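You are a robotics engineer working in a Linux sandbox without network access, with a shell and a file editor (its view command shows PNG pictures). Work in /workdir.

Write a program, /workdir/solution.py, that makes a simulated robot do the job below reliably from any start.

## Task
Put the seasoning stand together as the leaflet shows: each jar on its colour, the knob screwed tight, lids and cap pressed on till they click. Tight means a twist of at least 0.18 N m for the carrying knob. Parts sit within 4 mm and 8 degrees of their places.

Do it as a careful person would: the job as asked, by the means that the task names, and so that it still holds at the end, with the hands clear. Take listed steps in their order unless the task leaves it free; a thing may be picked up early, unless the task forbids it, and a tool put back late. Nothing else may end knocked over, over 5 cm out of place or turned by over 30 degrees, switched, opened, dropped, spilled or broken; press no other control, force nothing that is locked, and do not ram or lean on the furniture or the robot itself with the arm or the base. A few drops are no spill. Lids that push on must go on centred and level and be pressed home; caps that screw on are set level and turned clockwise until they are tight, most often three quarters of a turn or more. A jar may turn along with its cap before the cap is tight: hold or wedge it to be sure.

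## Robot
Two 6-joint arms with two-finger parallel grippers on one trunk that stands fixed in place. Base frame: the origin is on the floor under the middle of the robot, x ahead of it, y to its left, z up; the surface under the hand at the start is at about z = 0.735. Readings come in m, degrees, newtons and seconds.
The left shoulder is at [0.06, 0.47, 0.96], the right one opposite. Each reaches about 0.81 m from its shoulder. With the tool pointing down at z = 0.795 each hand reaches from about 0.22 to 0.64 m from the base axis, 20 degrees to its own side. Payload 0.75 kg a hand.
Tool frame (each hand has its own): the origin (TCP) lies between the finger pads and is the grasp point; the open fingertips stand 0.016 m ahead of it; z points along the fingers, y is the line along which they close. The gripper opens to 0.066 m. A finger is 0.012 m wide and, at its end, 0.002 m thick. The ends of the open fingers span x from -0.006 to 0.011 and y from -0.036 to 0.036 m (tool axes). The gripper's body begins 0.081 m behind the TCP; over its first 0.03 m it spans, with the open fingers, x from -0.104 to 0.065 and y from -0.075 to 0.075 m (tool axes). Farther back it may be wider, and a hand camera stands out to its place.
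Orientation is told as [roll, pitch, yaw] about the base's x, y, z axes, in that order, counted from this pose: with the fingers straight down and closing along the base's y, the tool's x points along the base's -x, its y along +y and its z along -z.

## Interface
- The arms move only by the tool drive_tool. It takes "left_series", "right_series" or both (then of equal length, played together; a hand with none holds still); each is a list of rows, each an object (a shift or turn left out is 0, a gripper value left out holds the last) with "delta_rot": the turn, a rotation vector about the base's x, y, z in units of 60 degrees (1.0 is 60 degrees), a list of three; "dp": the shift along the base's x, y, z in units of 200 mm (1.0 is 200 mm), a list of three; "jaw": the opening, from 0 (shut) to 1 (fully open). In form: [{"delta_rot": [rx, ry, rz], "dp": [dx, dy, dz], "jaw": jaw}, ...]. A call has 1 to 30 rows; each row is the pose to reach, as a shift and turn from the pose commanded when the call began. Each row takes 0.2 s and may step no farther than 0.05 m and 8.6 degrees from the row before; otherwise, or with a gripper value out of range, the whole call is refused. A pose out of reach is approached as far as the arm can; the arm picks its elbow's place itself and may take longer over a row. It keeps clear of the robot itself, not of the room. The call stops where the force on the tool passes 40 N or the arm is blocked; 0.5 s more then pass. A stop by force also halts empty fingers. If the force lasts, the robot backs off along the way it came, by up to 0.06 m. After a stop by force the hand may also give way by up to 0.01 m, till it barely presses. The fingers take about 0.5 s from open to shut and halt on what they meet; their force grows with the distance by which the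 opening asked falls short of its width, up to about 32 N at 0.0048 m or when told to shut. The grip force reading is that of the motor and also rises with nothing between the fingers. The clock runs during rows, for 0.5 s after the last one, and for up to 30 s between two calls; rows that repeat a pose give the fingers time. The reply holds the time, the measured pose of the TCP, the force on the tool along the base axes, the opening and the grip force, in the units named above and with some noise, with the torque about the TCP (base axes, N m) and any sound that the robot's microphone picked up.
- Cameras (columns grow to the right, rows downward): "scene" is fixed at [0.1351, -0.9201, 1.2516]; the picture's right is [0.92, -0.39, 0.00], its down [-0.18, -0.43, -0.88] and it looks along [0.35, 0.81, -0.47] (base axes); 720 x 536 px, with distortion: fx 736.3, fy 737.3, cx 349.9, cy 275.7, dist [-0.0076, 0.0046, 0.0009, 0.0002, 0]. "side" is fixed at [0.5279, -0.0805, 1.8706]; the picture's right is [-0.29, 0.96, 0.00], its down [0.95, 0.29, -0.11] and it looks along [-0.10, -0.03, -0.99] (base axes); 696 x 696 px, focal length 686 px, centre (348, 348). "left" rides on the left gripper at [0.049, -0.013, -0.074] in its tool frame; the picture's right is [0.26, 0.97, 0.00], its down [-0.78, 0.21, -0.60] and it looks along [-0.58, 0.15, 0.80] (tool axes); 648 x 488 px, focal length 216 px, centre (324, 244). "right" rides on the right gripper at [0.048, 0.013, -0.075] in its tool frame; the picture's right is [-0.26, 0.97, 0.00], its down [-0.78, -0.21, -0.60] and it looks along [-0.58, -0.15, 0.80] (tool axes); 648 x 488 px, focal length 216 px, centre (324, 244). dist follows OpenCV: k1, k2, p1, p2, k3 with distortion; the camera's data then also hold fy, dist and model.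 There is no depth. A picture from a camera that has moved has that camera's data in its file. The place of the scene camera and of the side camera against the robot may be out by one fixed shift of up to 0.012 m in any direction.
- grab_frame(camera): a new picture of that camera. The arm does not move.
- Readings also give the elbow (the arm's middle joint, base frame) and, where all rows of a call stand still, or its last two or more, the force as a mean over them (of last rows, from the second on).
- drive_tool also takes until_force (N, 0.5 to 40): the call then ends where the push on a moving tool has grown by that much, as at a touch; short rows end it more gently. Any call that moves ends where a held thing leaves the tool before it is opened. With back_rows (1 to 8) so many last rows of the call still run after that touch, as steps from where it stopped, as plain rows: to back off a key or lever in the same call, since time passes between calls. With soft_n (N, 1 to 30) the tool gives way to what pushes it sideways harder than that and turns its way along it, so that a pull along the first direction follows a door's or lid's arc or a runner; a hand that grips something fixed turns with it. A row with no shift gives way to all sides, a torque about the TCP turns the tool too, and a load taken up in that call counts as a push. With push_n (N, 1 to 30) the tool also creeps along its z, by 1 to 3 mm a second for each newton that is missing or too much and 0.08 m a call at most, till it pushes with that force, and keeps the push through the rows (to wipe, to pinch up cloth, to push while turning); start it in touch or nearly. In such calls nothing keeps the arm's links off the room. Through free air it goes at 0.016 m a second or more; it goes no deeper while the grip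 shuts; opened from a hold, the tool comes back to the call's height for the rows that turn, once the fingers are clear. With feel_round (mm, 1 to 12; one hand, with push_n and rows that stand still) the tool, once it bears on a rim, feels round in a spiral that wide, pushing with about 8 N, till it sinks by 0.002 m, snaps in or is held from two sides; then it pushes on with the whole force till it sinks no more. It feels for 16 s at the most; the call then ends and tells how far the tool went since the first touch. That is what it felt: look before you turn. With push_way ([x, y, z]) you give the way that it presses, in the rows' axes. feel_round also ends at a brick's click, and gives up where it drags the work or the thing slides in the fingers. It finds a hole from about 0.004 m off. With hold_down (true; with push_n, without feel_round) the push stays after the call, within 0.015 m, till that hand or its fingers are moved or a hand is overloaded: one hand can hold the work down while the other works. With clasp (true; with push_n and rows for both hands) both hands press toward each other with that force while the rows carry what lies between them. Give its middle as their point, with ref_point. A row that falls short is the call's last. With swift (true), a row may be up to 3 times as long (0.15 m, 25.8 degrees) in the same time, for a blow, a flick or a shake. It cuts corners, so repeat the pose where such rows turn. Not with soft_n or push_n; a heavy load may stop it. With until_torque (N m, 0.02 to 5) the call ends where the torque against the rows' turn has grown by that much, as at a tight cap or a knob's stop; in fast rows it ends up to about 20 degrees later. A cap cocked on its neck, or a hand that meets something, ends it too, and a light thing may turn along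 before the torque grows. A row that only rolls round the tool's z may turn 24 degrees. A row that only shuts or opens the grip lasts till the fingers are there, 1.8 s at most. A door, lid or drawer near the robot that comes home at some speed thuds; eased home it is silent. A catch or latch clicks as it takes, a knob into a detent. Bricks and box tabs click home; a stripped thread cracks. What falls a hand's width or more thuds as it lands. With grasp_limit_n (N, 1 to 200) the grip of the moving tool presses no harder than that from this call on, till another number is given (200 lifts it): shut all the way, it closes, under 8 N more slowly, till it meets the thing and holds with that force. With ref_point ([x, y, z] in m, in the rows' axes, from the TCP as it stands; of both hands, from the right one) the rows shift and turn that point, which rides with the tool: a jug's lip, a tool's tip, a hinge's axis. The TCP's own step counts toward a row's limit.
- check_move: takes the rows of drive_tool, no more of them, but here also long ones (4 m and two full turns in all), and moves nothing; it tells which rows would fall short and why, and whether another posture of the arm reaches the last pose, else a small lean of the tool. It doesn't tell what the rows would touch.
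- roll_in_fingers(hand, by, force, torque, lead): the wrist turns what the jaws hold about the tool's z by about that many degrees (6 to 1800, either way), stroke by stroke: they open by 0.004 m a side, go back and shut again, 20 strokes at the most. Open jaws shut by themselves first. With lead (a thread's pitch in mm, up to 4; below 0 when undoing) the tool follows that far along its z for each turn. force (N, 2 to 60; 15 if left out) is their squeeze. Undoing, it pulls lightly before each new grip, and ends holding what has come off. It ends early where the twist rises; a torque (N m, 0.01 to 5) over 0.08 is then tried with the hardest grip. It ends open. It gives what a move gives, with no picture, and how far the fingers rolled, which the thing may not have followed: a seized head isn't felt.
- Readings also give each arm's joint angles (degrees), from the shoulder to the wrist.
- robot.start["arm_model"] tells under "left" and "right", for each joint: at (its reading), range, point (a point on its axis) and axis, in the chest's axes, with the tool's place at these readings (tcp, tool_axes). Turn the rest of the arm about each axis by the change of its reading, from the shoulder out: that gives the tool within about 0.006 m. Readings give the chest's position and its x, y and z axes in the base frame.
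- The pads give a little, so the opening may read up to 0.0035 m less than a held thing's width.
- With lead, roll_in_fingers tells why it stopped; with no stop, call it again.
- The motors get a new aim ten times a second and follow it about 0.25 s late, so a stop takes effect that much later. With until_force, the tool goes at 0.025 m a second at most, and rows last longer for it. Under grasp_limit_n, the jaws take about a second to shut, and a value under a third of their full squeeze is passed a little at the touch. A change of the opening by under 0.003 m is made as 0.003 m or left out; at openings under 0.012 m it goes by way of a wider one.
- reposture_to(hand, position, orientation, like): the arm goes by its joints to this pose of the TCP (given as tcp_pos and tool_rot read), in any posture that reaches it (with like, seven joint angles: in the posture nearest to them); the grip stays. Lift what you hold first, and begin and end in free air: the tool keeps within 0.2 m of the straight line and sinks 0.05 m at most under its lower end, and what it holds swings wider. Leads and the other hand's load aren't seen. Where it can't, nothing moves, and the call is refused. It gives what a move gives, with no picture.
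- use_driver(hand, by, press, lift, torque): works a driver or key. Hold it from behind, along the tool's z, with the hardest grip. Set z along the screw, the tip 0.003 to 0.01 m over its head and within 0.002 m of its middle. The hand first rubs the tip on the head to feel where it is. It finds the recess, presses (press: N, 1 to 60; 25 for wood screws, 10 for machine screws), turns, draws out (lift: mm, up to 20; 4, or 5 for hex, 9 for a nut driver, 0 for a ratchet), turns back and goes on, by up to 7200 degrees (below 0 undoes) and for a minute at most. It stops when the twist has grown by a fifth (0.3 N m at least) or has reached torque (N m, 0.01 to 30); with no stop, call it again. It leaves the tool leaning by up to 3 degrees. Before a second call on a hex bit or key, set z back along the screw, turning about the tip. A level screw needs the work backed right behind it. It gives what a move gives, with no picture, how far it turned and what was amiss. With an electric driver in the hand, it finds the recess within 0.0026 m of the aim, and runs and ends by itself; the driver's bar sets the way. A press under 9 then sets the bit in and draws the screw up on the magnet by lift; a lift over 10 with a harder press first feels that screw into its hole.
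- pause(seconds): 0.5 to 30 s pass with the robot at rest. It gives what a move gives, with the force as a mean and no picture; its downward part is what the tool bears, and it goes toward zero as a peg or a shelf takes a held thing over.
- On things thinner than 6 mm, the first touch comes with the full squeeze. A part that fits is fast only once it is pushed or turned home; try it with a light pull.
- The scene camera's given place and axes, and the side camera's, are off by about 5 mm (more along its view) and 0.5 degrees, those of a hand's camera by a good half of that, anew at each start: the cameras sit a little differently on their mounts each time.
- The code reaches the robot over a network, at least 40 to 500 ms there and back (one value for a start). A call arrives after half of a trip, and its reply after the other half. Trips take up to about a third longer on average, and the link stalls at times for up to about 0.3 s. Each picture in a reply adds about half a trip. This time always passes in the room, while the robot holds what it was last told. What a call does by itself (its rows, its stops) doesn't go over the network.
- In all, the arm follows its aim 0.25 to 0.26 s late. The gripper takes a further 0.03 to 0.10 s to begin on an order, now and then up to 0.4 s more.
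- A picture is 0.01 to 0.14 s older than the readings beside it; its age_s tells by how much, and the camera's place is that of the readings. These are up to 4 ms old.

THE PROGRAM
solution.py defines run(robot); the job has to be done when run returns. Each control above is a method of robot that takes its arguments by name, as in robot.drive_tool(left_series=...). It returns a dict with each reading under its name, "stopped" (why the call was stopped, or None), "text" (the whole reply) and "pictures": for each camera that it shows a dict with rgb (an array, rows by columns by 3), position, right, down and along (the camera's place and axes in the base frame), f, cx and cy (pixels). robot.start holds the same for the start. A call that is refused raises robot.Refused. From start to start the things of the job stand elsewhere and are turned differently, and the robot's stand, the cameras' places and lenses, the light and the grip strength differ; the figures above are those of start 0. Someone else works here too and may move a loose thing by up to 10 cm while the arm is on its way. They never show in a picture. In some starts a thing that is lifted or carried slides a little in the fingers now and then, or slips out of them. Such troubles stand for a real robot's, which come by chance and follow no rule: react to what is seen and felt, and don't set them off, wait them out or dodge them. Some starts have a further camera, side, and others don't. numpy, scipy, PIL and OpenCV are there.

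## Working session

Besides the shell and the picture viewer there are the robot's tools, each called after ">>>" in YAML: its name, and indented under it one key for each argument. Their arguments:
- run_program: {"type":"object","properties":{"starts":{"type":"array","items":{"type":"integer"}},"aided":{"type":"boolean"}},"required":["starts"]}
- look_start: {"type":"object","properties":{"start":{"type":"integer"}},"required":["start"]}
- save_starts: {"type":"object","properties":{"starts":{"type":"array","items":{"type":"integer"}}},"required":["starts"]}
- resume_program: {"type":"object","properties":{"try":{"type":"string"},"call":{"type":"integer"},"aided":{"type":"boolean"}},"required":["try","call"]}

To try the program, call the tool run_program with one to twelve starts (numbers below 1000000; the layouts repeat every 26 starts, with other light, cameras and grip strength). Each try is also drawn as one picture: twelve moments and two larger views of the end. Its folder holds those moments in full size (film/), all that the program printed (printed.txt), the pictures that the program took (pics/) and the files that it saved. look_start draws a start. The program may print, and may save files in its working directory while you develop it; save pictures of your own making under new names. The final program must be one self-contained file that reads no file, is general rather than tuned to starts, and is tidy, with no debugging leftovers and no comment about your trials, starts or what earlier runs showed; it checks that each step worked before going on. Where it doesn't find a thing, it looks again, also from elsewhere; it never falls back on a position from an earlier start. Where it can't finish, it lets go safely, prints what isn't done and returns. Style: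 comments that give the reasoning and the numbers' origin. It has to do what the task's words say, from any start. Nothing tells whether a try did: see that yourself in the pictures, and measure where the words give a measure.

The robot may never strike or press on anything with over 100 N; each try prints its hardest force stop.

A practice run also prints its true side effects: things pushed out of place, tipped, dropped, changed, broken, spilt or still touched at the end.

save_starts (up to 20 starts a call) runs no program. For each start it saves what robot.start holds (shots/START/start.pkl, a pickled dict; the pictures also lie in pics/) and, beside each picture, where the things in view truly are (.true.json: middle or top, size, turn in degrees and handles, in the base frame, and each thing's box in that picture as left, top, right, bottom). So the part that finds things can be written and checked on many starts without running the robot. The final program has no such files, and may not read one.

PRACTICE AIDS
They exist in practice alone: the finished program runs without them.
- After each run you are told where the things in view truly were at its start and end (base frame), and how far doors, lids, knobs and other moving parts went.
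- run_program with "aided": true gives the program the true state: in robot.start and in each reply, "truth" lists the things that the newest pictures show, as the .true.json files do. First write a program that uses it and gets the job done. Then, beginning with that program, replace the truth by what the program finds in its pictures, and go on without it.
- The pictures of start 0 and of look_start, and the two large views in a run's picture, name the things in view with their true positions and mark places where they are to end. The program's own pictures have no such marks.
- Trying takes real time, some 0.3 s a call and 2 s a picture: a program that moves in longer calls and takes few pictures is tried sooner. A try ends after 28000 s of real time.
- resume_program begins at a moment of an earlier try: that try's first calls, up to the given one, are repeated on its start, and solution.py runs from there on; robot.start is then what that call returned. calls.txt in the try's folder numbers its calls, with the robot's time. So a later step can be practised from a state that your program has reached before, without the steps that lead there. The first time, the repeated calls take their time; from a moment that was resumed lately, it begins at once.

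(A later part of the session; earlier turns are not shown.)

```bash
cd /workdir && cat src/h_hand.py src/i_screw.py
```

```text
# ---------------------------------------------------------------- taking and setting down

class Missed(Exception):
    """Something didn't go as planned; the parts that it names have to be looked for again."""

    def __init__(self, why, *lost):
        super().__init__(why)
        self.lost = lost


def feel_load(arm):
    if arm.held and arm.width < max(arm.held_width - 7 * MM, arm.held_width / 2):
        raise Missed(f"the {arm.held.name} slipped out of the fingers", arm.held)


def free_move(world, arm, pose):
    stopped = travel(world, arm, pose)
    feel_load(arm)
    if stopped and "reach" not in stopped:
        raise Missed(f"the {arm.side} hand met something on its way")


def rest(world, arm):
    """Out of the other hand's way, high over the arm's own end of the table."""
    pose = pointing([0.27, world.bench.pose[1, 3] + np.sign(SHOULDERS[arm.side][1]) * 0.38, 0.99], 0, 0)
    if np.linalg.norm(difference(pose, arm.true_pose())[:3]) > 30 * MM:
        free_move(world, arm, pose)


def check(world, arm, *things):
    """Look at parts, which have to be about where they are expected as far as they are in sight."""
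    feel_load(arm)
    view = world.look(arm, *things)
    lost = [thing for thing in things if view.fits[thing].share < 0.5 and view.fits[thing].count >= 12]
    if lost:
        raise Missed(f"the {lost[0].name} isn't seen where it was", *lost)
    return view


def mind_neighbours(world, view, point):
    """Before the hand goes down among loose parts, see that they still stand where they stood."""
    moved = []
    for other in world.known()[3:]:
        if not (other in world.stand or other.holder or other in view.fits) and np.linalg.norm(other.middle - point) < 0.14:
            world.loosen(other, 1 * MM)
            found = world.measure(view, other)
            if found.count > 25 and found.share < 0.35 and other.alarms < 2:
                other.alarms += 1
                moved.append(other)
    if moved:
        raise Missed(f"the {moved[0].name} has been moved", *moved)


def back_off(arm):
    glide(arm, *(stand_off(arm.true_pose(), share) for share in (0.5, 1)))


def take(world, thing, move):
    """Come up to a part along the fingers, looking on the way, grip it and lift it free."""
    arm = move.arm

    def tool(share=0.0):
        return stand_off(thing.pose @ move.tool, share)

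    rest(world, world.other(arm))
    arm.opening = move.opening
    free_move(world, arm, tool(1))
    world.loosen(thing, 0.5 * MM)
    mind_neighbours(world, check(world, arm, thing), thing.middle)
    for share in (0.5, 0):
        glide(arm, tool(share))
        check(world, arm, thing)
    settle(arm, tool())
    if np.linalg.norm(miss_at(arm, tool(), GRIP_POINT)[:3]) > 4.5 * MM:
        back_off(arm)
        raise Missed(f"the {arm.side} hand doesn't get round the {thing.name}")
    lift = Spot(thing, np.eye(4), thing.mouths).lift
    arm.grip(0)
    if abs(arm.width - move.grip.width) > 6 * MM:
        arm.grip(move.opening)
        back_off(arm)
        raise Missed(f"the fingers didn't close on the {thing.name} as they should", thing)
    # The fingers have pushed the part to their middle.
    pose = arm.true_pose()
    aside = apply(inverse(pose) @ tool(), GRIP_POINT)[1]
    world.hand_over(thing, frame(pos=-aside * pose[:3, 1]) @ thing.pose, arm)
    world.doubt(thing, spread(0.8 * MM, 1 * DEG))
    if thing in world.stand:
        world.stand.remove(thing)
    if any(mouth.on in world.stand for mouth in thing.mouths):
        world.jostle(1 * MM)
    arm.held, arm.held_width, arm.held_opening = thing, arm.width, move.opening
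    arm.drive.weigh(0.6)
    glide(arm, shift(0, 0, lift) @ pose)
    world.loosen(thing, 1 * MM)
    check(world, arm, thing)
    thing.mouths = ()


class Carry:
    """A part in a hand on its way to a spot."""

    def __init__(self, world, thing, spot):
        self.world, self.thing, self.arm, self.spot = world, thing, thing.holder, spot
        grip = Grip(inverse(thing.place), self.arm.held_width + 1 * MM, 0)
        self.cost, hold, self.opening = best_hold(world, thing, self.arm, grip, spot, 72)
        self.spin = hold @ thing.place

    def tool(self, foot):
        """The tool's pose that has the part square to its spot, with its foot at a point."""
        return frame((self.spot.pose @ self.spin)[:3, :3], foot) @ inverse(self.thing.place)

    def look(self, shaken=0.15 * MM):
        world, arm, on = self.world, self.arm, self.spot.on
        world.loosen(self.thing, shaken)
        if on in world.stand:
            world.jostle(shaken / 2)
        view = check(world, arm, *[world.base][:on in world.stand], self.thing)
        if on.kind is POT:  # it has more play in its hole than the cap has on it
            world.measure(view, on, bold=False)
        if leeway(arm.joints_for(self.tool(self.spot.pose[:3, 3]))) < -5 * DEG:
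            raise Missed(f"the {self.thing.name} doesn't reach its place as it is held now")
        return view

    def move(self, foot, within, **options):
        inch(self.arm, self.tool(foot), self.thing.place[:3, 3], np.array([within, within, 1.5 * MM]), **options)
        feel_load(self.arm)

    def approach(self):
        free_move(self.world, self.arm, self.tool(self.spot.pose[:3, 3] + self.spot.lift * UP))
        mind_neighbours(self.world, self.look(1 * MM), self.spot.pose[:3, 3])

    def sink(self, foot):
        """Go down to a point in short steps, which can't press hard if something is in the way. Gives whether it got near."""
        while (left := self.thing.pose[2, 3] - foot[2]) > 6 * MM:
            step = min(left, 18 * MM)
            glide(self.arm, self.tool(foot + (left - step) * UP), pace=6 * MM, touching=True)
            feel_load(self.arm)
            if self.thing.pose[2, 3] - foot[2] > left - step / 3:
                return left < 10 * MM
        return True

    def hover(self, mouth, aside):
        """Hold the foot just over a mouth, as nearly centred as the play calls for."""
        within = max(0.6, 0.55 * mouth.play) * MM
        for _ in range(3):
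            settle(self.arm, self.tool(mouth.place + aside + 3 * MM * UP), self.thing.place[:3, 3],
                   np.array([within, within, 1.4 * MM]), tries=3)
            self.look()
            if np.linalg.norm((self.thing.pose[:3, 3] - mouth.place - aside)[:2]) < within + 0.3 * MM:
                return

    def circle(self, place, radius):
        """Bear down lightly and circle round a place, so that the foot drops in if it stands on a rim.

        The shoulder has the most friction. It keeps its aim, and so the push, while the other joints do the circling.
        """
        arm, foot = self.arm, self.thing.place[:3, 3]
        q = arm.joints_for(self.tool(np.r_[place[:2], self.thing.pose[2, 3]]))
        tool, scale = forward(arm.side, q), np.repeat([0.3 * MM, 2 * DEG], 3)
        rates = carry(tool[:3, 3], apply(tool, foot)) @ jacobian(arm.side, q) * [1, 0, 1, 1, 1, 1]
        ring = np.outer([0.5] + [1] * 9 + [0], [radius, radius]) * rot_z(np.arange(11) * 45 * DEG)[:, :2, 0]
        sway = ring @ (np.linalg.pinv(rates / scale[:, None]) / scale)[:, :2].T
        arm.follow([q, q, *(q + arm.yielding(q, foot, -4.5 * UP) + sway)], touching=True)
        feel_load(arm)

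    def enter(self, mouth):
        """Bring the foot into a mouth. The arm is too coarse to be sure of that, so it pecks and circles till it is in.

        The plate is held too far from its hole to bear being pushed; it is only pecked with.
        """
        def depth():
            return mouth.place[2] - self.thing.pose[2, 3]

        arm, first, radii = self.arm, mouth.place, () if self.thing.kind is PLATE else (1.5 * MM, 3 * MM, 4.5 * MM)
        for attempt in range(6 if radii else 14):
            aside = 0.1 * MM * attempt * rot_z(2.4 * attempt)[0]  # an ever wider spiral
            if np.linalg.norm(mouth.place - first) > 10 * MM or not self.sink(mouth.place + 5 * MM * UP):
                break
            self.hover(mouth, aside)
            for deep in (4 * MM, 6.5 * MM):
                self.move(mouth.place + aside - deep * UP, 0.5 * MM, pace=2.5 * MM, touching=True)
                if not 0.5 * MM < depth() < 4 * MM:
                    break
            if radii and depth() < 4 * MM:
                for radius in radii:
                    self.circle(mouth.place + aside, radius)
                    if depth() > 4 * MM:
                        break
                arm.push(arm.q, GRIP_POINT, 0 * UP, rows=2)
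            self.look(0.7 * MM)
            if depth() > 3 * MM:
                return
            glide(arm, shift(0, 0, depth() + 3.5 * MM) @ arm.true_pose(), touching=True)
        raise Missed(f"the {self.thing.name} doesn't go in")

    def lower(self):
        self.sink(self.spot.pose[:3, 3])
        if self.thing.pose[2, 3] - self.spot.pose[2, 3] > 1 * MM:
            glide(self.arm, self.tool(self.spot.pose[:3, 3]), pace=6 * MM, touching=True)
        feel_load(self.arm)

    def press(self):
        """Push straight down, ever harder, till it clicks. Gives whether it did."""
        arm, foot = self.arm, self.thing.place[:3, 3]
        q, clicks, start = arm.q, arm.clicks, self.thing.pose[:2, 3]
        for force in range(6, 35, 4):  # such fits take 5 to 25 N
            stopped = arm.push(q, foot, -force * UP)
            if stopped or arm.clicks > clicks or np.linalg.norm(self.thing.pose[:2, 3] - start) > 4 * MM:
                break
        arm.push(q, foot, 0 * UP)
        return arm.clicks > clicks

    def let_go(self):
        world, arm, thing, spot = self.world, self.arm, self.thing, self.spot
        pose = spot.seat @ self.spin
        if not spot.mouths:
            pose[:2, 3] = thing.pose[:2, 3]
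        arm.grip(self.opening)
        arm.drive.weigh(0)
        world.put(thing, pose, spread(0.8 * MM, 0.5 * DEG if thing is world.plate else np.array([1.2, 1.2, 6]) * DEG), spot.on)
        arm.held, thing.mouths = None, spot.mouths
        if spot.on in world.stand:
            world.stand.append(thing)
            world.jostle(0.5 * MM)
        back_off(arm)
        check(world, arm, *[world.base][:thing in world.stand], *[thing][:not thing.fast])

    def set_down(self):
        """Take the part to its spot and leave it there; one that goes on a jar or the pot is pressed home."""
        clicks = self.arm.clicks
        self.approach()
        for mouth in self.spot.mouths:
            self.enter(mouth)
        self.lower()
        if self.spot.snaps:
            for _ in range(3):
                if self.arm.clicks > clicks or self.press():
                    break
                self.look(1 * MM)
                self.move(self.spot.pose[:3, 3], 0.5 * MM, touching=True)
            self.thing.fast = self.arm.clicks > clicks
        self.let_go()


# ---------------------------------------------------------------- screwing the knob

LEAD = 1 * MM  # an M6 thread
TWIST = 0.25  # N m: safely over the 0.18 that is asked
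PRESS = 12  # N: about three times the stand's weight, well within what the fingers hold


class Wrench:
    """A hand that turns the knob stroke by stroke. It can't reach there upright, so it swings round the stud."""
    OPENING = 47 * MM

    def __init__(self, world, knob):
        self.world, self.knob = world, knob
        self.home = world.base.pose[:2, 3]
        spins, options = np.arange(-180, 180, 10) * DEG, []
        for arm, grip in itertools.product(world.arms, GRIPS[KNOB]):
            if grip.width > 30 * MM and abs(grip.pose[2, 2]) > 0.7:
                tools = shift(*self.home, MAT_TOP + PLATE_TOP * MM) @ frame(rot_z(spins)) @ grip.pose
                costs = posture_costs(arm, tools, 5 * MM)
                for first, count in itertools.product(range(len(spins)), range(5, 17)):
                    worst = np.take(costs, range(first, first + count), mode="wrap").max()
                    options.append((worst + 16 / count, spins[first], (count - 1) * 10 * DEG, arm, grip))
        _, self.low, span, self.arm, self.grip = min(options, key=lambda option: option[0])
        self.high = self.low + span

    def tool(self, angle):
        return frame(rot_z(angle), [*self.world.base.pose[:2, 3], self.knob.pose[2, 3]]) @ self.grip.pose

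    def arc(self, start, end, step):
        angles = np.linspace(start, end, int(abs(end - start) / step) + 2)[1:]
        return self.arm.joints_for(np.array([self.tool(angle) for angle in angles]))

    def turn(self):
        """Turn clockwise till the stroke ends or the twist rises. Gives why the robot stopped, or None.

        The base lies loose. So the hand presses it onto the mat meanwhile, and leans toward where it lay at first.
        """
        arm = self.arm
        force = np.r_[np.clip((self.home - self.world.base.pose[:2, 3]) / (2 * MM), -6, 6), -PRESS]
        path = self.arc(self.high, self.low, (3 if self.gap() < 2 * MM else 6) * DEG)
        arm.push(arm.q, GRIP_POINT, force, rows=2)
        stopped = arm.follow([q + arm.yielding(q, GRIP_POINT, force) for q in path], touching=True, until_torque=TWIST)
        if not stopped:
            arm.push(arm.q, GRIP_POINT, 0 * force, rows=2)
        return stopped

    def gap(self):
        """How far the knob has yet to go down to the plate."""
        return self.knob.pose[2, 3] - MAT_TOP - PLATE_TOP * MM

    def angle(self):
        spin, middle = (self.arm.true_pose() @ inverse(self.grip.pose))[:3, :3], (self.low + self.high) / 2
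        return middle + wrap(np.arctan2(spin[1, 0], spin[0, 0]) - middle)

    def stroke(self):
        """Grip, turn clockwise, let go and look. Gives whether the twist rose."""
        world, arm, knob = self.world, self.arm, self.knob
        if self.angle() < self.high - 5 * DEG:
            arm.follow(self.arc(self.angle(), self.high, 6 * DEG))
        settle(arm, self.tool(self.high), tries=3)
        arm.grip(0)
        stopped = self.turn()
        sunk = LEAD * (self.high - self.angle()) / (2 * np.pi)
        arm.grip(self.OPENING)
        knob.place = shift(0, 0, -sunk) @ knob.place
        world.doubt(knob, spread(0.15 * MM, 0.1 * DEG))
        world.doubt(world.plate, spread(0.1 * MM, [0, 0, 0.2 * DEG]))
        world.jostle(2 * MM if stopped else 1 * MM, 4 * DEG if stopped else 0.6 * DEG)
        check(world, arm, world.base, knob)
        return bool(stopped) and "torque" in stopped


def screw(world, knob):
    """Turn the knob down till the twist rises at the very start of a stroke, just as it did in the one before."""
    wrench, was_tight = Wrench(world, knob), False
    arm = wrench.arm
    rest(world, world.other(arm))
    arm.opening = wrench.OPENING
    free_move(world, arm, stand_off(wrench.tool(wrench.high)))
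    check(world, arm, knob)
    glide(arm, *(stand_off(wrench.tool(wrench.high), share) for share in (0.5, 0)))
    for _ in range(int(10 * 2 * np.pi / (wrench.high - wrench.low))):  # six turns should do
        tight = wrench.stroke()
        if tight and was_tight and wrench.high - wrench.angle() < 25 * DEG:
            knob.fast = wrench.gap() < 2 * MM  # higher up, it would only be jammed
            break
        was_tight = tight
    back_off(arm)
```

```bash
cd /workdir && cat src/j_find.py src/k_job.py
```

```text
# ---------------------------------------------------------------- finding things

def grid(x0, x1, y0, y1, step):
    return np.array([(x, y, 0) for x in np.arange(x0, x1, step) for y in np.arange(y0, y1, step)])


def outline_scores(view, solids, motions, most, covers=()):
    """How well the solids' edges lie on the picture's after each of many small motions, and the share in sight."""
    points, tangents = visible_edges(view, solids, covers, most=most)
    if len(points) < 8:
        return np.zeros((2, len(motions)))
    along = view.project(points + 1e-4 * tangents) - view.project(points)
    ways = np.round(np.arctan2(along[:, 1], along[:, 0]) / (np.pi / 8)).astype(int) % 8
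    found = []
    for batch in np.array_split(motions, 1 + len(motions) // 400):
        pixels = view.project(apply(batch, points))
        x, y = np.moveaxis((pixels + 0.5).clip(0, view.size - 1).astype(int), -1, 0)
        shown = view.shows(pixels)
        found.append([(view.edge_map[y, x, ways] * shown).sum(1) / (100 * (shown.sum(1) + 4)), shown.mean(1)])
    return np.hstack(found)


def find_bench(view):
    """The mat's pose in the scene camera's picture, wherever it lies within the arms' reach."""
    best = []
    for angle in np.arange(-6, 7, 2) * DEG:
        pose, shifts = frame(rot_z(angle), [0.48, 0, MAT_TOP]), frame(pos=grid(-0.12, 0.12, -0.3, 0.3, 5 * MM))
        scores = np.prod(outline_scores(view, [(shape, pose) for shape in BENCH.seen + BASE.seen], shifts, 150), 0)
        best.append((scores.max(), shifts[scores.argmax()] @ pose))
    return max(best, key=lambda found: found[0])[1]


# A part's colour as log(R/G), log(B/G) and log(G), each less the mat's in the same picture, which takes out
# the camera's cast; then the radius and height (mm) of a ring of points that lie within that colour.
TINTS = {"spoon": (0.53, -0.49, -0.3, 3, 45), "plate": (0.38, -0.42, 0.3, 9, 5), "pot": (-0.49, 0.49, -0.5, 6, 35),
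         "cap": (0.37, -0.85, 0, 7, 12), "pickle": (0.05, -0.47, 0.1, 12, 30), "chilli": (0.72, -0.26, -0.2, 12, 30),
         "sugar": (0.24, 0.09, 0.5, 12, 30), "lid": (0.25, 0.14, -0.1, 19, 9), "knob": (0.56, -0.09, -0.4, 8, 78),
         "peanut": (0.38, -0.19, 0.2, 12, 30), "spacer": (0.42, -0.28, 0.1, 7, 20)}


def ground(world, places, skip):
    """The height of what a part would lie on at each place."""
    heights = np.full(len(places), TABLE_TOP)
    for thing in {world.bench, world.base, world.plate} - {skip}:
        slab, local = thing.kind.seen[0], apply(inverse(thing.pose), places)
        over = ((local > slab.low) & (local < slab.high))[:, :2].all(1)
        heights[over] = np.maximum(heights[over], thing.pose[2, 3] + slab.high[2])
    return heights


def mat_pixels(world, view):
    mat = apply(world.bench.pose, grid(-0.08, 0.19, -0.41, 0.41, 10 * MM))
    pixels = view.project(mat[ground(world, mat, None) < MAT_TOP + 5 * MM])
    return pixels[view.shows(pixels)]


class Search:
    """Looks for a part in pictures taken from several sides: by its colour first, then by its outline."""

    def __init__(self, world, views, thing):
        self.world, self.views, self.thing, self.kind = world, views, thing, thing.kind
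        *tint, radius, height = TINTS[thing.name.split()[0]]
        self.ring = circle(0, 0, height * MM, radius * MM)[::max(3, int(radius)), :3]
        self.colours = [self.colour_map(view, tint) for view in views]
        self.others = [other for other in world.known() if other is not thing]

    def colour_map(self, view, tint):
        logs = np.log(view.smooth + 4)
        logs = np.dstack([logs[..., 0] - logs[..., 1], logs[..., 2] - logs[..., 1], logs[..., 1]])
        mat = view.pick(logs, mat_pixels(self.world, view))
        # Of what lies there, the greener half is mat for sure.
        off = logs - np.median(mat[mat[:, 0] <= np.median(mat[:, 0])], 0) - tint
        return np.float16(np.exp(-0.5 * ((off / [0.14, 0.12 + 0.15 * abs(tint[1]), 0.9]) ** 2).sum(2)))

    def colour(self, poses):
        """How well the colour suits each pose in each picture, and how much that picture counts."""
        points, found = apply(poses, self.ring), []
        for view, colours in zip(self.views, self.colours):
            pixels = view.project(points)
            shown = view.shows(pixels).mean(1)
            near = (0.25 / np.linalg.norm(points[:, 0] - view.eye, axis=1)).clip(0, 1) ** 2
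            found.append([view.pick(colours, pixels).mean(1, dtype=float), near * shown ** 2])
        return np.moveaxis(found, 1, 0)

    def scores(self, pose, motions, covered=False):
        """How well the part suits the pictures after each motion; if covered, with an eye to what stands in front of it."""
        colours, weights = self.colour(motions @ pose)
        outlines, covers = np.zeros(colours.shape), [solid for other in self.others if covered for solid in other.seen()]
        bare = np.array([1.01 - hidden(apply(pose, self.kind.skin), view.eye, covers, -1 * MM).mean() for view in self.views])
        weights *= (bare / bare.max())[:, None] ** 3
        for k in np.argsort(-weights.mean(1))[:5]:
            outlines[k], shown = outline_scores(self.views[k], [(shape, pose) for shape in self.kind.seen], motions, 30, covers)
            weights[k] *= shown
        weights *= outlines != 0
        return (weights * outlines * (0.25 + colours)).sum(0) / (weights.sum(0) + 0.3)

    def resting(self):
        """The ways in which the part may rest, each with its middle over the origin and its lowest point at zero."""
        rots = [np.eye(3)] if self.kind is not PLATE else list(rot_z(np.arange(-40, 41, 4) * DEG))
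        if self.kind not in (LID, PLATE):
            rots += list(rot_z(np.arange(0, 360, 20) * DEG) @ rot_y(np.pi / 2))
        poses = frame(np.array(rots)) @ shift(*-self.kind.middle)
        poses[:, 2, 3] -= apply(poses, self.kind.skin)[..., 2].min(1)
        return poses

    def free(self, middles, margin):
        """Which of these places no other part takes up. One of the same kind would be found a second time."""
        return np.min([distance_to(other.kind, other.pose, middles) - (other.kind is self.kind) * 3 * MM
                       for other in self.others], 0) > margin

    def candidates(self, places):
        places[:, 2] = ground(self.world, places, self.thing)
        found = []
        for pose in self.resting():
            free = self.free(places + apply(pose, self.kind.middle), 2 * MM)
            colours, weights = self.colour(frame(pos=places[free]) @ pose)
            likely = places[free][(colours * weights).sum(0) > 0.3 * weights.sum(0) + 0.02]
            # An outline hardly changes within 60 mm, so the places share it tile by tile.
            tiles = np.floor(likely[:, :2] / (60 * MM)) @ [1, 100]
            for tile in np.unique(tiles):
                here = likely[tiles == tile]
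                middle = here.mean(0)
                scores = self.scores(shift(*middle) @ pose, frame(pos=here - middle))
                found.append((scores.max(), shift(*here[scores.argmax()]) @ pose))
        return sorted(found, key=lambda candidate: -candidate[0])

    def refine(self, pose, grounded=True):
        """Random tries round a pose, ever closer: the part may also lean on the mat's edge."""
        for size in (1, 1, 0.6, 0.35, 0.2):
            steps = self.world.rng.normal(size=(200, 6)) * size * np.r_[[2.5 * MM] * 3, [6 * DEG] * 3]
            steps[0], middle = 0, apply(pose, self.kind.middle)
            motions = frame(Rotation.from_rotvec(steps[:, 3:]).as_matrix(), middle + steps[:, :3]) @ shift(*-middle)
            if grounded:  # it has to touch the ground, and would rather have its middle low
                points = apply(motions @ pose, self.kind.skin)
                under = ground(self.world, points.reshape(-1, 3), self.thing).reshape(points.shape[:2])
                motions[:, 2, 3] -= (points[..., 2] - under).min(1)
            scores = self.scores(pose, motions, covered=True) - 15 * grounded * (apply(motions, middle)[:, 2] - middle[2])
            pose = motions[scores.argmax()] @ pose
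        return scores.max(), pose

    def right_way_round(self, pose):
        """A lying jar's contents look alike from both ends; the empty neck of the glass tells where its mouth is.

        The spacer is alike at both ends, and easier to stand up if its top lies toward the robot.
        """
        def neck(pose):
            outlines, shown = np.array([outline_scores(view, [(NECK, pose)], np.eye(4)[None], 60, [(JAR.seen[0], pose)])
                                        for view in self.views])[..., 0].T
            weights = self.colour(pose[None])[1][:, 0] * shown * (outlines != 0)
            return outlines @ weights / (weights.sum() + 0.1)

        if pose[2, 2] > 0.5 or self.kind not in (JAR, SPACER):
            return pose
        other = pose @ frame(rot_y(np.pi), [0, 0, self.kind.seen[0].profile[:, 1].sum()])
        return max(pose, other, key=neck if self.kind is JAR else lambda pose: -pose[0, 2])

    def best(self, places, hints=()):
        """The score and pose of the likeliest find among these places, or at one of the poses hinted at."""
        found = [self.refine(pose) for _, pose in self.candidates(places)[:6]] + [self.refine(pose, False) for pose in hints]
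        found = [(score, pose) for score, pose in found if self.free(apply(pose, self.kind.middle)[None], 0)]
        score, pose = max(found, key=lambda find: find[0], default=(0, np.eye(4)))
        return score, self.right_way_round(pose)


def viewpoint(world, point, away):
    """The arm and pose that point at a place from so far away with least strain. There the fingers don't hide it."""
    options = []
    for arm in world.arms:
        way = point - SHOULDERS[arm.side]
        poses = np.array([pointing(point, np.arctan2(way[1], way[0]) * share, tilt * DEG) @ shift(0, 0, -away)
                          for share in (0.4, 0.7, 1) for tilt in range(0, 51, 5)])
        costs = posture_costs(arm, poses, 0) + np.where(clearance(world, poses, hand_balls(FULLY_OPEN)) < FAR, 9, 0)
        options.append((costs.min(), arm.side, arm, poses[costs.argmin()]))
    return min(options)[2:]


def look_round(world, places, away=0.2):
    """Pictures of places on the bench (x, y in mm) from above, all placed by the bench as it is known in the end."""
    places = np.clip(places, [-200, -480], [130, 360]) * MM
    stations, views = [viewpoint(world, apply(world.bench.pose, [x, y, 0]), away) for x, y in places], []
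    for arm in dict.fromkeys(arm for arm, _ in stations):
        rest(world, world.other(arm))
        arm.opening = FULLY_OPEN
        for pose in (pose for user, pose in stations if user is arm):
            free_move(world, arm, pose)
            view = world.look(arm)
            if view.placed and len(mat_pixels(world, view)) > 30:
                views.append((view, inverse(world.bench.pose) @ view.pose))
    for view, pose in views:
        view.pose = world.bench.pose @ pose
    return [view for view, _ in views]


# A picture shows about 180 by 400 mm of the table clear of the fingers, so these show every place at least twice.
# Each arm begins where the base or the plate is in sight, which place its camera best.
STATIONS = [(-40, -60), (-40, 140), (-40, 300), (110, 260), (130, 90), (130, -80), (130, -240), (130, -400), (0, -400),
            (0, -240), (-140, -400), (-140, -260), (-140, -120), (-140, 40)]
# What has been dropped may have rolled to the table's front edge or its ends.
OUTSKIRTS = [(-140, 200), (-100, 360), (-200, 330), (-200, 170), (-200, 20), (-200, -140), (-200, -300), (-200, -460)]
# The score of a find: true ones reach 0.33 to 0.6, look-alikes 0.3 at the most. Near that line, a closer look decides.
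FAINT, LIKELY, PLAIN = 0.18, 0.31, 0.36


def locate(world, thing, views, places, hints=()):
    """Search pictures for a part and, if it is there, note its pose. Gives whether it was found."""
    def search(views, places, hints):
        return Search(world, views, thing).best(places, hints) if views else (0, np.eye(4))

    score, pose = search(views, places, hints)
    lying, middle = pose[2, 2] < 0.5, apply(pose, thing.kind.middle)
    if score > FAINT and (score < PLAIN or lying and thing.kind is JAR):  # a jar's glass shows only from close by
        at, along = apply(inverse(world.bench.pose), middle)[:2] / MM, pose[:2, 2] if lying else np.array([0, 1])
        close = look_round(world, [at + reach * along - [15, 0] for reach in (-45, 0, 45)], 0.14)
        score, pose = search(close, grid(-0.03, 0.03, -0.03, 0.03, 4 * MM) + middle, [pose])
    if score > LIKELY:
        world.put(thing, pose, spread(2.5 * MM, (1 if thing is world.plate else 3) * DEG))
    return score > LIKELY


def table(world, front=-0.23, left=0.44):
    """Places on the table, out to so far in front of and to the left of the bench's origin."""
    return apply(world.bench.pose, grid(front, 0.25, -0.58, left, 4 * MM))


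def find_again(world, thing, spots=()):
    """Look for a part round where it was last, then everywhere. It may also be in or on top of one of the spots."""
    seats, found = [(spot.seat, spot.mouths) for spot in spots], False
    hints = [shift(0, 0, up) @ seat for seat, _ in seats for up in (0, 9.5 * MM)]
    if thing in world.stand:
        world.stand.remove(thing)
    if thing.place is not None:
        was, middle = thing.pose, thing.middle
        seats, hints = [(was, thing.mouths)] + seats, [was] + hints
        thing.holder, thing.place, thing.mouths = None, was if thing is world.plate else None, ()
        places = apply(inverse(world.bench.pose), middle)[:2] / MM + [(-70, -60), (50, -60), (50, 60), (-70, 60)]
        found = locate(world, thing, look_round(world, places), grid(-0.15, 0.15, -0.15, 0.15, 4 * MM) + middle, hints)
    if found or locate(world, thing, look_round(world, STATIONS + OUTSKIRTS), table(world, -0.31, 0.58), hints):
        for seat, mouths in seats:
            if mouths and np.linalg.norm((thing.pose - seat)[:2, 3]) < 6 * MM:
                thing.mouths = mouths
        if any(mouth.on in world.stand for mouth in thing.mouths):
            world.stand.append(thing)


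def find_stand(world):
    """The stand has been pushed. Search for its outline round where it was; all that is on it has gone along."""
    views, found = look_round(world, STATIONS[:2] + [(-40, -200)]), []
    shifts = frame(pos=grid(-0.11, 0.11, -0.11, 0.11, 3 * MM))
    for angle in np.arange(-30, 31, 2) * DEG:
        motion = nudge(np.r_[0, 0, 0, 0, 0, angle], world.base.middle)
        solids = [(shape, motion @ pose) for part in world.stand for shape, pose in part.seen()]
        scores = sum((np.prod(outline_scores(view, solids, shifts, 80), 0) for view in views), np.zeros(len(shifts)))
        found.append((scores.max(), shifts[scores.argmax()] @ motion))
    motion = max(found, key=lambda find: find[0])[1]
    for part in world.stand:
        part.place = motion @ part.place
    world.jostle(4 * MM)
    look_round(world, STATIONS[:1])


def survey(world):
    """Find the bench, then every part. The most striking ones come first, so the plainer can't be taken for them."""
    bench = world.bench
    bench.place = find_bench(View(world.robot.start["pictures"]["scene"]))
    world.doubt(bench, spread([20 * MM, 20 * MM, 0], [0, 0, 1 * DEG]))
    world.put(world.base, bench.pose, spread([3 * MM, 3 * MM, 0], [0, 0, 1 * DEG]))
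    world.put(world.plate, bench.pose @ shift(*np.array(RAILS) * MM), spread([3 * MM, 3 * MM, 0.5 * MM], [0, 0, 1 * DEG]))
    for k, at in enumerate(COLLARS):
        spoon, spot = world.add(f"spoon {k + 1}", SPOON), collar(world, at)
        world.put(spoon, spot.seat, spread([0.7 * MM, 0.7 * MM, 0.3 * MM], [1.5 * DEG, 1.5 * DEG, 4 * DEG]))
        spoon.mouths = spot.mouths
    kinds = {"pot": POT, "cap": CAP, "pickle jar": JAR, "chilli jar": JAR, "sugar jar": JAR,
             **{f"lid {k + 1}": LID for k in range(4)}, "knob": KNOB, "peanut jar": JAR, "spacer": SPACER}
    missing = [world.add(name, kind) for name, kind in kinds.items()]
    for away in (0.2, 0.16):
        if missing:
            views = look_round(world, STATIONS, away)
            missing = [thing for thing in missing if not locate(world, thing, views, table(world))]


# ---------------------------------------------------------------- the job

def leaflet(world):
    """The steps in the leaflet's order: which parts would do, and where one of them goes.

    The hands lean in from the robot's side, so within a step the far places are filled first.
    """
    def named(name):
        return [thing for thing in world.things if thing.name.startswith(name)]

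    def on_stud(height, play, fall):
        return Spot(world.base, shift(0, 0, height * MM), (Mouth(world.base, (0, 0, STUD_TOP), play),), fall * MM)

    def on_top(name, height, rim, play):
        return Spot(*named(name), shift(0, 0, height * MM), (Mouth(*named(name), (0, 0, rim), play),), 1 * MM)

    jars = ("peanut", "pickle", "chilli", "sugar")
    return [(named("spacer"), on_stud(BASE_TOP, 0.5, 2)), (named("plate"), on_stud(PLATE_FOOT, 0.5, 0)),
            (named("knob"), on_stud(60, 0.5, 0)),  # the thread takes at this height
            *[(named(jar), stand_hole(world, WELLS[jar], (1.5, 0.7))) for jar in jars],
            *[(named("lid"), on_top(jar, 62, 70, 1.5)) for jar in jars],
            *[(named("spoon"), stand_hole(world, SPOON_HOLES[k], (1.6, 0.7))) for k in (2, 0, 3, 1)],
            (named("pot"), stand_hole(world, POT_HOLE, (1.8, 1.0))), (named("cap"), on_top("pot", 62.5, 70.5, 0.6))]


@contextmanager
def supposing(places):
    """For thinking ahead: the parts are at these places for a while (None: out of the way)."""
    real = {thing: thing.place for thing in places}
    try:
        for thing, place in places.items():
            thing.place = place
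        yield
    finally:
        for thing, place in real.items():
            thing.place = place


def loose_parts(world):
    return [thing for thing in world.known()[3:] if thing not in world.stand and thing.kind is not SPOON]


def shut_in(world, steps):
    """The parts behind the stand that it would make much harder to take by the time that their turn comes.

    The pot counts among them in any case: it topples easily, and lying there it would be out of reach.
    """
    def ease(thing):
        with supposing({thing: behind[thing]}):
            spot = Spot(thing, inverse(thing.pose) @ squared(thing.kind, thing.pose))
            return min(best_hold(world, thing, arm, grip, spot)[0] for arm in world.arms for grip in GRIPS[thing.kind])

    local = {thing: apply(inverse(world.base.pose), thing.middle) for thing in loose_parts(world)}
    behind, later = {thing: thing.place for thing, (x, y, _) in local.items() if x > 40 * MM and abs(y) < 250 * MM}, {}
    with supposing(dict.fromkeys(world.things[2:])):
        now = {thing: ease(thing) for thing in behind}
        for parts, goal in steps:
            later.update({thing: ease(thing) for thing in parts if thing in behind and thing not in later})
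            next(part for part in parts if part.place is None).place = goal.seat
    return [thing for thing in behind if later[thing] > now[thing] + 1.5 or thing.kind is POT]


def in_the_way(world, thing, goal, cost):
    """A loose neighbour of a part or its goal without which the move would be far easier, or None."""
    def distance(other):
        return min(np.linalg.norm(other.middle - thing.middle), goal.distance(other))

    for other in sorted((other for other in loose_parts(world) if other is not thing), key=distance)[:5]:
        with supposing({other: None}):
            if plan_move(world, thing, goal).cost < min(cost, NO_WAY) - 8:
                return other
    return None


def front_spot(world, thing):
    """A free place to keep a part, toward the hand that reaches the stand better.

    It should leave room round the other parts: 80 mm, and 170 mm for those that lie, as a hand comes at them aslant.
    """
    def cost(spot):
        near = sum(max((0.17 if other.pose[2, 2] < 0.5 else 0.08) - np.linalg.norm((other.middle - spot.pose[:3, 3])[:2]), 0)
                   for other in loose_parts(world) if other is not thing)
        return abs(spot.pose[1, 3] - np.copysign(0.16, world.base.pose[1, 3])) + near * thing.kind.height / (10 * MM)

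    return min(parking_spots(world, thing, [np.eye(3)]), key=cost)


def empty_hands(world):
    """Put down what a hand still holds, on the free place that it reaches best."""
    for arm in world.arms:
        thing = arm.held
        if thing and arm.width > arm.held_width / 2:
            glide(arm, shift(0, 0, np.clip(MAT_TOP + 85 * MM - thing.pose[2, 3], 0, 60 * MM)) @ arm.true_pose(), touching=True)
            carries = [Carry(world, thing, spot) for spot in stop_overs(world, thing, thing.kind is not LID)]
            min(carries, key=lambda carry: carry.cost + 20 * (carry.spot.pose[2, 2] < 0.5)).set_down()
        elif thing:
            thing.holder, thing.place, arm.held = None, thing.pose, None
            arm.drive.weigh(0)
            arm.grip(arm.held_opening)
            back_off(arm)


def recover(world, trouble, goal):
    """Free the hands and find what has been lost, so that the step can be planned anew."""
    lost = set()
    for _ in range(4):
        print(f"Setback: {trouble}")
        lost |= set(trouble.lost)
        try:
            empty_hands(world)
            for thing in sorted(lost, key=world.things.index):
                if thing is world.base:
                    find_stand(world)
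                else:
                    find_again(world, thing, [goal] if goal else [])
                lost.remove(thing)
            return
        except Missed as more:
            trouble = more
    raise trouble


def bring(world, parts, goal, shifts=2):
    """Get one of the parts to a spot, whatever goes wrong on the way. Gives the part, or None.

    Up to so many neighbours may be shifted to make room.
    """
    barred, searched = [], False
    for _ in range(12):
        move, known = None, [part for part in parts if part.place is not None]
        there = [part for part in known if goal.distance(part) < 25 * MM]
        if there and goal.holds(there[0]):
            return there[0]
        # With nothing else left, a move that falls short by a degree or two of a joint's range is worth trying.
        moves = {part: plan_move(world, part, goal, barred, (1.3 if searched else 0.8) * NO_WAY) for part in there or known}
        thing = min(moves, key=lambda part: moves[part].cost, default=None)
        other = thing and shifts and moves[thing].cost > 14 and in_the_way(world, thing, goal, moves[thing].cost)
        try:
            if other:
                shifts -= 1
                bring(world, [other], front_spot(world, other), shifts)
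            elif thing and moves[thing].arm:
                move = moves[thing]
                take(world, thing, move)
                carry = Carry(world, thing, move.to)
                if carry.cost > 1.2 * NO_WAY:
                    raise Missed(f"the {thing.name} can't be set down there as it is held")
                carry.set_down()
                if move.to is goal and not goal.mouths:
                    return thing
            elif not searched:
                searched = True
                raise Missed(f"no {parts[0].name} is known within reach", *parts)
            else:
                break
        except Missed as trouble:
            barred += [(move.arm, id(move.grip))] if move else []
            recover(world, trouble, goal)
    return None


def tighten(world, knob):
    for _ in range(4):
        try:
            screw(world, knob)
        except Missed as trouble:
            recover(world, trouble, None)
        if knob.fast or knob.place is None:
            break
    return knob.fast


def assemble(world, steps, done):
    """Work through the steps, noting each part that is in place, till all are done or one can't be."""
    for thing in shut_in(world, steps) if not done else ():
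        if thing.place is not None and thing.middle[0] > world.base.pose[0, 3]:
            bring(world, [thing], front_spot(world, thing))
    for parts, goal in steps[len(done):]:
        thing = bring(world, [part for part in parts if part not in done], goal)
        if not thing or thing.kind is KNOB and not tighten(world, thing):
            return
        if thing.kind in (JAR, POT):  # it stands flat in its hole, which tells more than its faint outline does
            world.put(thing, goal.seat, spread([0.5 * MM, 0.5 * MM, 0.1 * MM], 0.1 * DEG), goal.on)
        done.append(thing)


def main(robot):
    world = World(robot)
    survey(world)
    assemble(world, leaflet(world), [])
    for arm in world.arms:
        rest(world, arm)
```

```bash
cd /workdir && cat dev.py fl.py rp.py; echo ------; cat f4.py; echo -----; cat f5.py; ls runs | tail -30
```

```text
import pickle,sys,glob
for f in sorted(glob.glob('/workdir/src/[a-y]_*.py')): exec(compile(open(f).read(),f,'exec'))
np.set_printoptions(linewidth=200,suppress=True,precision=2)
from rp import *
def loadwv(run):
    W,V=pickle.load(open(f'/workdir/runs/{run}/wv.pkl','rb')); s=int(run.split('start')[1])
    for t,k in zip(W.things,(BENCH,BASE,PLATE)): t.kind=k
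    T=lib0.truth(s%26); pl=next(t for t in T if 'plate' in t['name'])['centre']; M=W.bench.pose@shift(-pl[0]+0.1129,-pl[1]+0.2847,-MAT_TOP); out=[]
    for t in T:
        n=next(k for k in KINDS if k in t['name'] and k!='base'); out.append((n,apply(M,t['centre']),t['tilt'],t['yaw']))
    return W,V,out
RUNS=sorted(os.path.basename(os.path.dirname(f)) for f in glob.glob('/workdir/runs/*/wv.pkl'))
from dev import *
import dev,lib0,json,os,time
exec(open('/workdir/zdev.py').read(),dev.__dict__); dev.World.look=dev._look
from dev import *
def pic(d,n,cam):
    p=json.load(open(f'{d}/pics/{n:03d}_{cam}.json')); p['rgb']=cv2.imread(f'{d}/pics/{n:03d}_{cam}.png')[...,::-1]; return p
class Replay:
    "gives the logged pictures in turn; moves only advance to the readings of the next picture"
    def __init__(s,run):
        s.d=d='/workdir/runs/'+run; s.L=pickle.load(open(d+'/log.pkl','rb')); s.n=0
        s.start=pickle.load(open(d+'/start.pkl','rb')) if os.path.exists(d+'/start.pkl') else None
        s.shots=[l for l in s.L if l[1]=='grab_frame']
        s.num=dict(zip([l[0] for l in s.shots],sorted(k for k in (int(os.path.basename(f).split('_')[0]) for f in glob.glob(d+'/pics/*.json') if 'true' not in f) if k)))
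    def goto(s,W,l):
        a=getattr(W,l[2]['camera']); a.read([m for m in s.L if m[0]<l[0] and m[1]=='drive_tool' and a.side+'_series' in m[2]][-1][3]); s.n=l[0]; return a
    def grab_frame(s,camera): return {'pictures':{camera:pic(s.d,s.num[s.n],camera)}}
def start_of(R):
    # readings at the start were not logged: take the camera's place as the tool's
    st=dict(R.L[0][3]); st['pictures']={c:pic(R.d,0,c) for c in ('left','right','scene')}; return st
def replay_survey(run):
    R=Replay(run); R.start=start_of(R)
    for side in ('left','right'):   # seat the camera on the first picture of that hand instead
        l=next(l for l in R.shots if l[2]['camera']==side); R.start['pictures'][side]=pic(R.d,R.num[l[0]],side)
        R.start.update({k:v for k,v in [m for m in R.L if m[0]<l[0] and m[1]=='drive_tool' and side+'_series' in m[2]][-1][3].items() if k.startswith(side)})
    W=World(R)
    def lr(W,P,*a):
        V=[]
        for l in R.shots[:14 if run>"016" else 10]:
            v=W.look(R.goto(W,l)); V.append((v,inverse(W.bench.pose)@v.pose))
        for v,p in V: v.pose=W.bench.pose@p
        raise StopIteration([v for v,_ in V if v.placed])
    dev.look_round=lr
    try: survey(W)
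    except StopIteration as e: return W,e.args[0]
if __name__=='__main__':
  for run in sys.argv[1:]:
    t0=time.time(); W,V=replay_survey(run)
    print(run,' '.join('%s%d/%d/%d'%(v.arm.side[0],*[v.fits[t].share*100 for t in W.things[:3]]) for v in V),W.bench.pose[:2,3]/MM,'%.0fs'%(time.time()-t0))
    for v in V: v.arm=v.fits=None
    W.things=W.things[:3]
    W.robot=W.left.robot=W.right.robot=None
    pickle.dump((W,V),open(f'/workdir/runs/{run}/wv.pkl','wb'))
------
from fl import *
rows=[]
names=['spacer','knob','sugar','chilli','pickle','peanut','lid','pot']
for run in RUNS:
    W,V,T=loadwv(run); row=[]
    for n in names:
        _,c,_,_=[t for t in T if t[0]==n][-1]; cand=[]
        for v in V:
            u=v.project(c)
            if v.inside(u,15) and not hidden(c[None],v.eye,v.covers(),3*MM)[0]: cand.append((np.linalg.norm(c-v.eye),v,u))
        cand.sort(key=lambda x:x[0])
        for k in (0,1,3):
            if k<len(cand):
                d,v,u=cand[k]; r=int(0.055*216/d); row.append(cv2.resize(cv2.getRectSubPix(v.rgb,(2*r,2*r),tuple(map(float,u))),(72,72),interpolation=cv2.INTER_CUBIC))
            else: row.append(np.zeros((72,72,3),np.uint8))
    rows.append(np.hstack(row))
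cv2.imwrite('v/a.png',np.vstack(rows)[...,::-1])
-----
from fl import *
from collections import defaultdict
S=defaultdict(list); rng=np.random.default_rng(0); G=[]
def chroma(c): c=np.log(c+4.0); return np.stack([c[...,0]-c[...,1],c[...,2]-c[...,1],c[...,1]],-1)
for run in RUNS:
    W,V,T=loadwv(run)
    for v in V:
        im=chroma(cv2.GaussianBlur(v.smooth,(0,0),1.0))
        P=apply(W.bench.pose,grid(-0.08,0.19,-0.41,0.41,0.01)); P=P[v.inside(v.project(P))]; P=P[~hidden(P,v.eye,v.covers()+W.base.seen()+W.plate.seen(),3*MM)]
        mat=np.median(v.pick(im,v.project(P)),0); G.append(mat)
        P=apply(W.bench.pose,grid(-0.22,-0.1,-0.55,0.41,0.01))-0.01*UP; P=P[v.inside(v.project(P))]; P=P[~hidden(P,v.eye,v.covers(),3*MM)]
        if len(P)>20: S['table'].append(np.median(v.pick(im,v.project(P)),0)-mat)
        for n,c,tilt,yaw in T:
            if n in('plate',): continue
            P=c+rng.normal(0,0.003,(20,3))
            if n=='lid': a=rng.uniform(0,7,20); P=c+np.c_[0.02*np.cos(a),0.02*np.sin(a),0*a-0.003]
            if n=='spoon': P=c+[0,0,0.035]+rng.normal(0,0.002,(20,3))
            if v.inside(v.project(c),10) and not hidden(c[None],v.eye,v.covers(),8*MM)[0] and np.linalg.norm(c-v.eye)<0.45: S[n].append(np.median(v.pick(im,v.project(P)),0)-mat)
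print('mat',np.percentile(G,[2,50,98],axis=0).T.round(2).tolist())
for n,x in S.items(): print(n,len(x),np.percentile(x,[8,50,92],axis=0).T.round(2).tolist())
018_start38
018_start39
018_start41
018_start43
018_start47
019_start38
020_start104
020_start106
020_start108
020_start111
020_start113
020_start114
020_start117
020_start119
020_start121
020_start122
020_start125
020_start128
021_start131
021_start133
021_start135
021_start136
021_start138
021_start140
021_start141
021_start142
021_start144
021_start146
021_start149
021_start150
```

```bash
cd /workdir && cat f3.py; echo ----; cat f2.py; ls runs/*/wv.pkl
```

```text
from cal1 import *
import kin,lib0
F=dict(tnx=10.9,tz=10,tfx=0.8,tfz=9.6,y0=0.0,k=0.103,fx=-23.5,ax=3.8,az=-7.1,bx=-15.4,bz=-61.1,kx=12.1,oy=1.0,ox=18.7,oy2=27,okx=19.5)
def flines(F,w):
    def P(x,z,d=0): return np.array([x,w/2/MM+F['y0']+F['k']*(10-z)+d,z])
    L=[(P(F['tnx'],F['tz']),P(F['tfx'],F['tfz']),10),(P(F['tfx'],F['tfz']),P(F['fx'],-54),50),(P(F['tnx'],F['tz'],F['oy']),np.array([F['ox'],w/2/MM+F['oy2'],-38.6]),40),
       (P(F['ax'],F['az']),P(F['bx'],F['bz']),30),(P(F['ax'],F['az']),P(F['kx'],-48.8),30),(P(F['bx'],F['bz']),P(15,F['bz']),25),(P(F['tnx'],F['tz']),P(F['okx'],-42),20)]
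    R=np.vstack([np.c_[a+np.outer((np.arange(n)+1)/(n+1),b-a),np.tile(b-a,(n,1))] for a,b,n in L])*MM
    return np.vstack([R,R*[1,-1,1,1,-1,1]])
class Wire:
    def __init__(s,r): s.r=r
    def edges(s,e): return s.r
    def blocks(s,p,e,k): return np.zeros(len(p),bool)
if __name__=='__main__':
    rng=np.random.default_rng(0); G=[]
    for s in sorted(int(x.split('/')[-1]) for x in glob.glob('shots/*')):
        d=lib0.load(s)
        for h in('left','right'):
            v=View(d['pictures'][h]); p,R=kin.pose(d,h); v.pose=inverse(frame(R,p))@v.pose; v.nom=v.pose.copy(); v.w=d[h+'_gripper_width']; v.h=h; v.s=s; g=[v]
            if s in(0,8,20):
                for u in views(f'005_start{s}'):
                    if u.h==h and u.tag=='rand' and u.w>0.03: u.pose=v.pose; g.append(u)
            G.append(g)
    for g in G:
        v=g[0]
        for k in (1,0.3):
            m,c,q,n=fit(v,[(Wire(flines(F,v.w)),np.eye(4))],[],spread(3*MM*k,0.4*DEG),v.eye.copy(),rng); v.pose=inverse(m)@v.pose
        v.q=q
    print(np.percentile([g[0].q for g in G],[0,10,50,90]))
    free=list(F)
    for lap in range(14):
        N=np.eye(len(F))*0.1; b=np.zeros(len(F)); keep=[]; qq=[]
        for g in G:
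            W=np.linalg.inv(spread(2.5*MM,0.3*DEG)); A=W.copy(); a=W@difference(g[0].pose,g[0].nom); Bm=0
            for v in g:
                v.pose=g[0].pose; E=flines(F,v.w); i=v.inside(v.project(E[:,:3])); pr=Profiles(v,E[i,:3],unit(E[i,3:]),v.eye,8)
                Jp=np.array([((flines({**F,k:F[k]+1e-4},v.w)-E)[i,:3]/1e-4*pr.rates[:,:3]).sum(1) for k in free]).T
                lk=pr.peaks*pr.strength*np.exp(-0.5*(pr.places/max(1,4*0.8**lap))**2); pk=lk.argmax(1); r=np.arange(len(pk)); w=lk[r,pk]; y=pr.places[r,pk]; qq.append((w.mean(),np.sqrt((w*y*y).sum()/w.sum())))
                A+=(pr.rates.T*w)@pr.rates; Bm=Bm+(pr.rates.T*w)@Jp; a+=pr.rates.T@(w*y); N+=(Jp.T*w)@Jp; b+=Jp.T@(w*y)
            Ai=np.linalg.inv(A); N-=Bm.T@Ai@Bm; b-=Bm.T@Ai@a; keep.append((g[0],Ai,Bm,a))
        x=np.linalg.solve(N,b)
        for k,d in zip(free,x): F[k]+=d
        for v,Ai,Bm,a in keep: v.pose=inverse(nudge(Ai@(a-Bm@x),v.eye))@v.pose
    print(np.mean(qq,0),{k:round(float(v),3) for k,v in F.items()})
    for h in('left','right'):
        D=np.array([difference(g[0].pose,g[0].nom) for g in G if g[0].h==h])/np.r_[[MM]*3,[DEG]*3]; print(h,D.mean(0),D.std(0),np.abs(D).max(0))
        print('  nominal',np.mean([g[0].nom[:3,3] for g in G if g[0].h==h],0)/MM,np.std([g[0].nom[:3,3] for g in G if g[0].h==h],0)/MM,np.std([g[0].pose[:3,3] for g in G if g[0].h==h],0)/MM)
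    cv2.imwrite('v/a.png',np.vstack([np.hstack([draw(G[i][0],[(Wire(flines(F,G[i][0].w)),np.eye(4))],[],1)[140:] for i in r]) for r in((2,3),(8,9))]))
----
from cal1 import *
from scipy.optimize import least_squares
def px(x,y): return (40+x/2.5-0.3,150+(y%845)/2.5-0.3)
O={'tipn':[(510,172),(595,994),(884,74),(782,945)],'tipf':[(533,215),(615,1040),(886,126),None],'apex':[(485,263),(580,1087),(932,163),(817,1037)],
'farbot':[(360,745),(503,1580),(1227,682),(1009,1542)],'kink':[(250,495),(405,1313),(1190,343),(942,1228)],'h1':[(160,808),(350,1643),(1435,742),(1130,1547)],'h2':[(277,830),(442,1668),(1336,785),(1090,1605)],
'okink':[(222,392),(368,1205),(1155,196),(915,1094)],'farend':[(345,795),(495,1631),(1266,746),(1034,1604)],'nearend':[None,(152,1505),None,(1118,1402)],'far':[(428,700),(555,1540),(1185,692),(1000,1545)],
'outk':[None,(215,1221),(1440,121),(1190,1026)]}
M=frame(turn(np.radians([-25.65,-33.45,100.8])),[0.0485,0.013,-0.0745])
def res(x):
    T=nudge(np.r_[0,x[0],0,x[1:4]],M[:3,3])@M; out=list(x[1:4]*30)
    for i,(k,o) in enumerate(O.items()):
        p=x[4+3*i:7+3*i]
        for (s,w),u in zip(((-1,.033),(-1,.0165),(1,.033),(1,.0165)),o):
            if u is None: continue
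            l=apply(inverse(T),[p[0],s*(w+p[1]),p[2]]); out+=list((216.4*l[:2]/l[2]+[323.5,243.5]-px(*u))*(0.1 if k in('far','outk','okink') else 1))
    return out
r=least_squares(res,np.r_[np.zeros(4),np.tile([0,0,-0.02],len(O))],x_scale=0.01)
print(r.x[0]/MM,r.x[1:4]/DEG,np.std(r.fun))
for i,k in enumerate(O): print(k,r.x[4+3*i:7+3*i]/MM)
T=M
for k,o in O.items():
  s=''
  for sg,(a,b) in ((-1,o[:2]),(1,o[2:])):
    if a is None or b is None: s+=' '*40; continue
    A=[];B=[]
    for w,u in ((.033,a),(.0165,b)):
        d=unit(M[:3,:3]@np.r_[(np.array(px(*u))-[323.5,243.5])/216.4,1]); P=np.eye(3)-np.outer(d,d); A.append(P); B.append(P@(M[:3,3]-[0,sg*w,0]))
    x,rs,_,_=np.linalg.lstsq(np.vstack(A),np.hstack(B)); s+=f'{x/MM} {np.sqrt(rs)/MM}   '
  print(k,s)
runs/015_start54/wv.pkl
runs/015_start56/wv.pkl
runs/015_start58/wv.pkl
runs/015_start59/wv.pkl
runs/015_start62/wv.pkl
runs/015_start65/wv.pkl
runs/015_start66/wv.pkl
runs/015_start67/wv.pkl
runs/015_start68/wv.pkl
runs/015_start69/wv.pkl
runs/015_start70/wv.pkl
runs/015_start75/wv.pkl
runs/016_start0/wv.pkl
runs/016_start1/wv.pkl
runs/016_start13/wv.pkl
runs/016_start14/wv.pkl
runs/016_start2/wv.pkl
runs/016_start3/wv.pkl
runs/016_start6/wv.pkl
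runs/016_start7/wv.pkl
```

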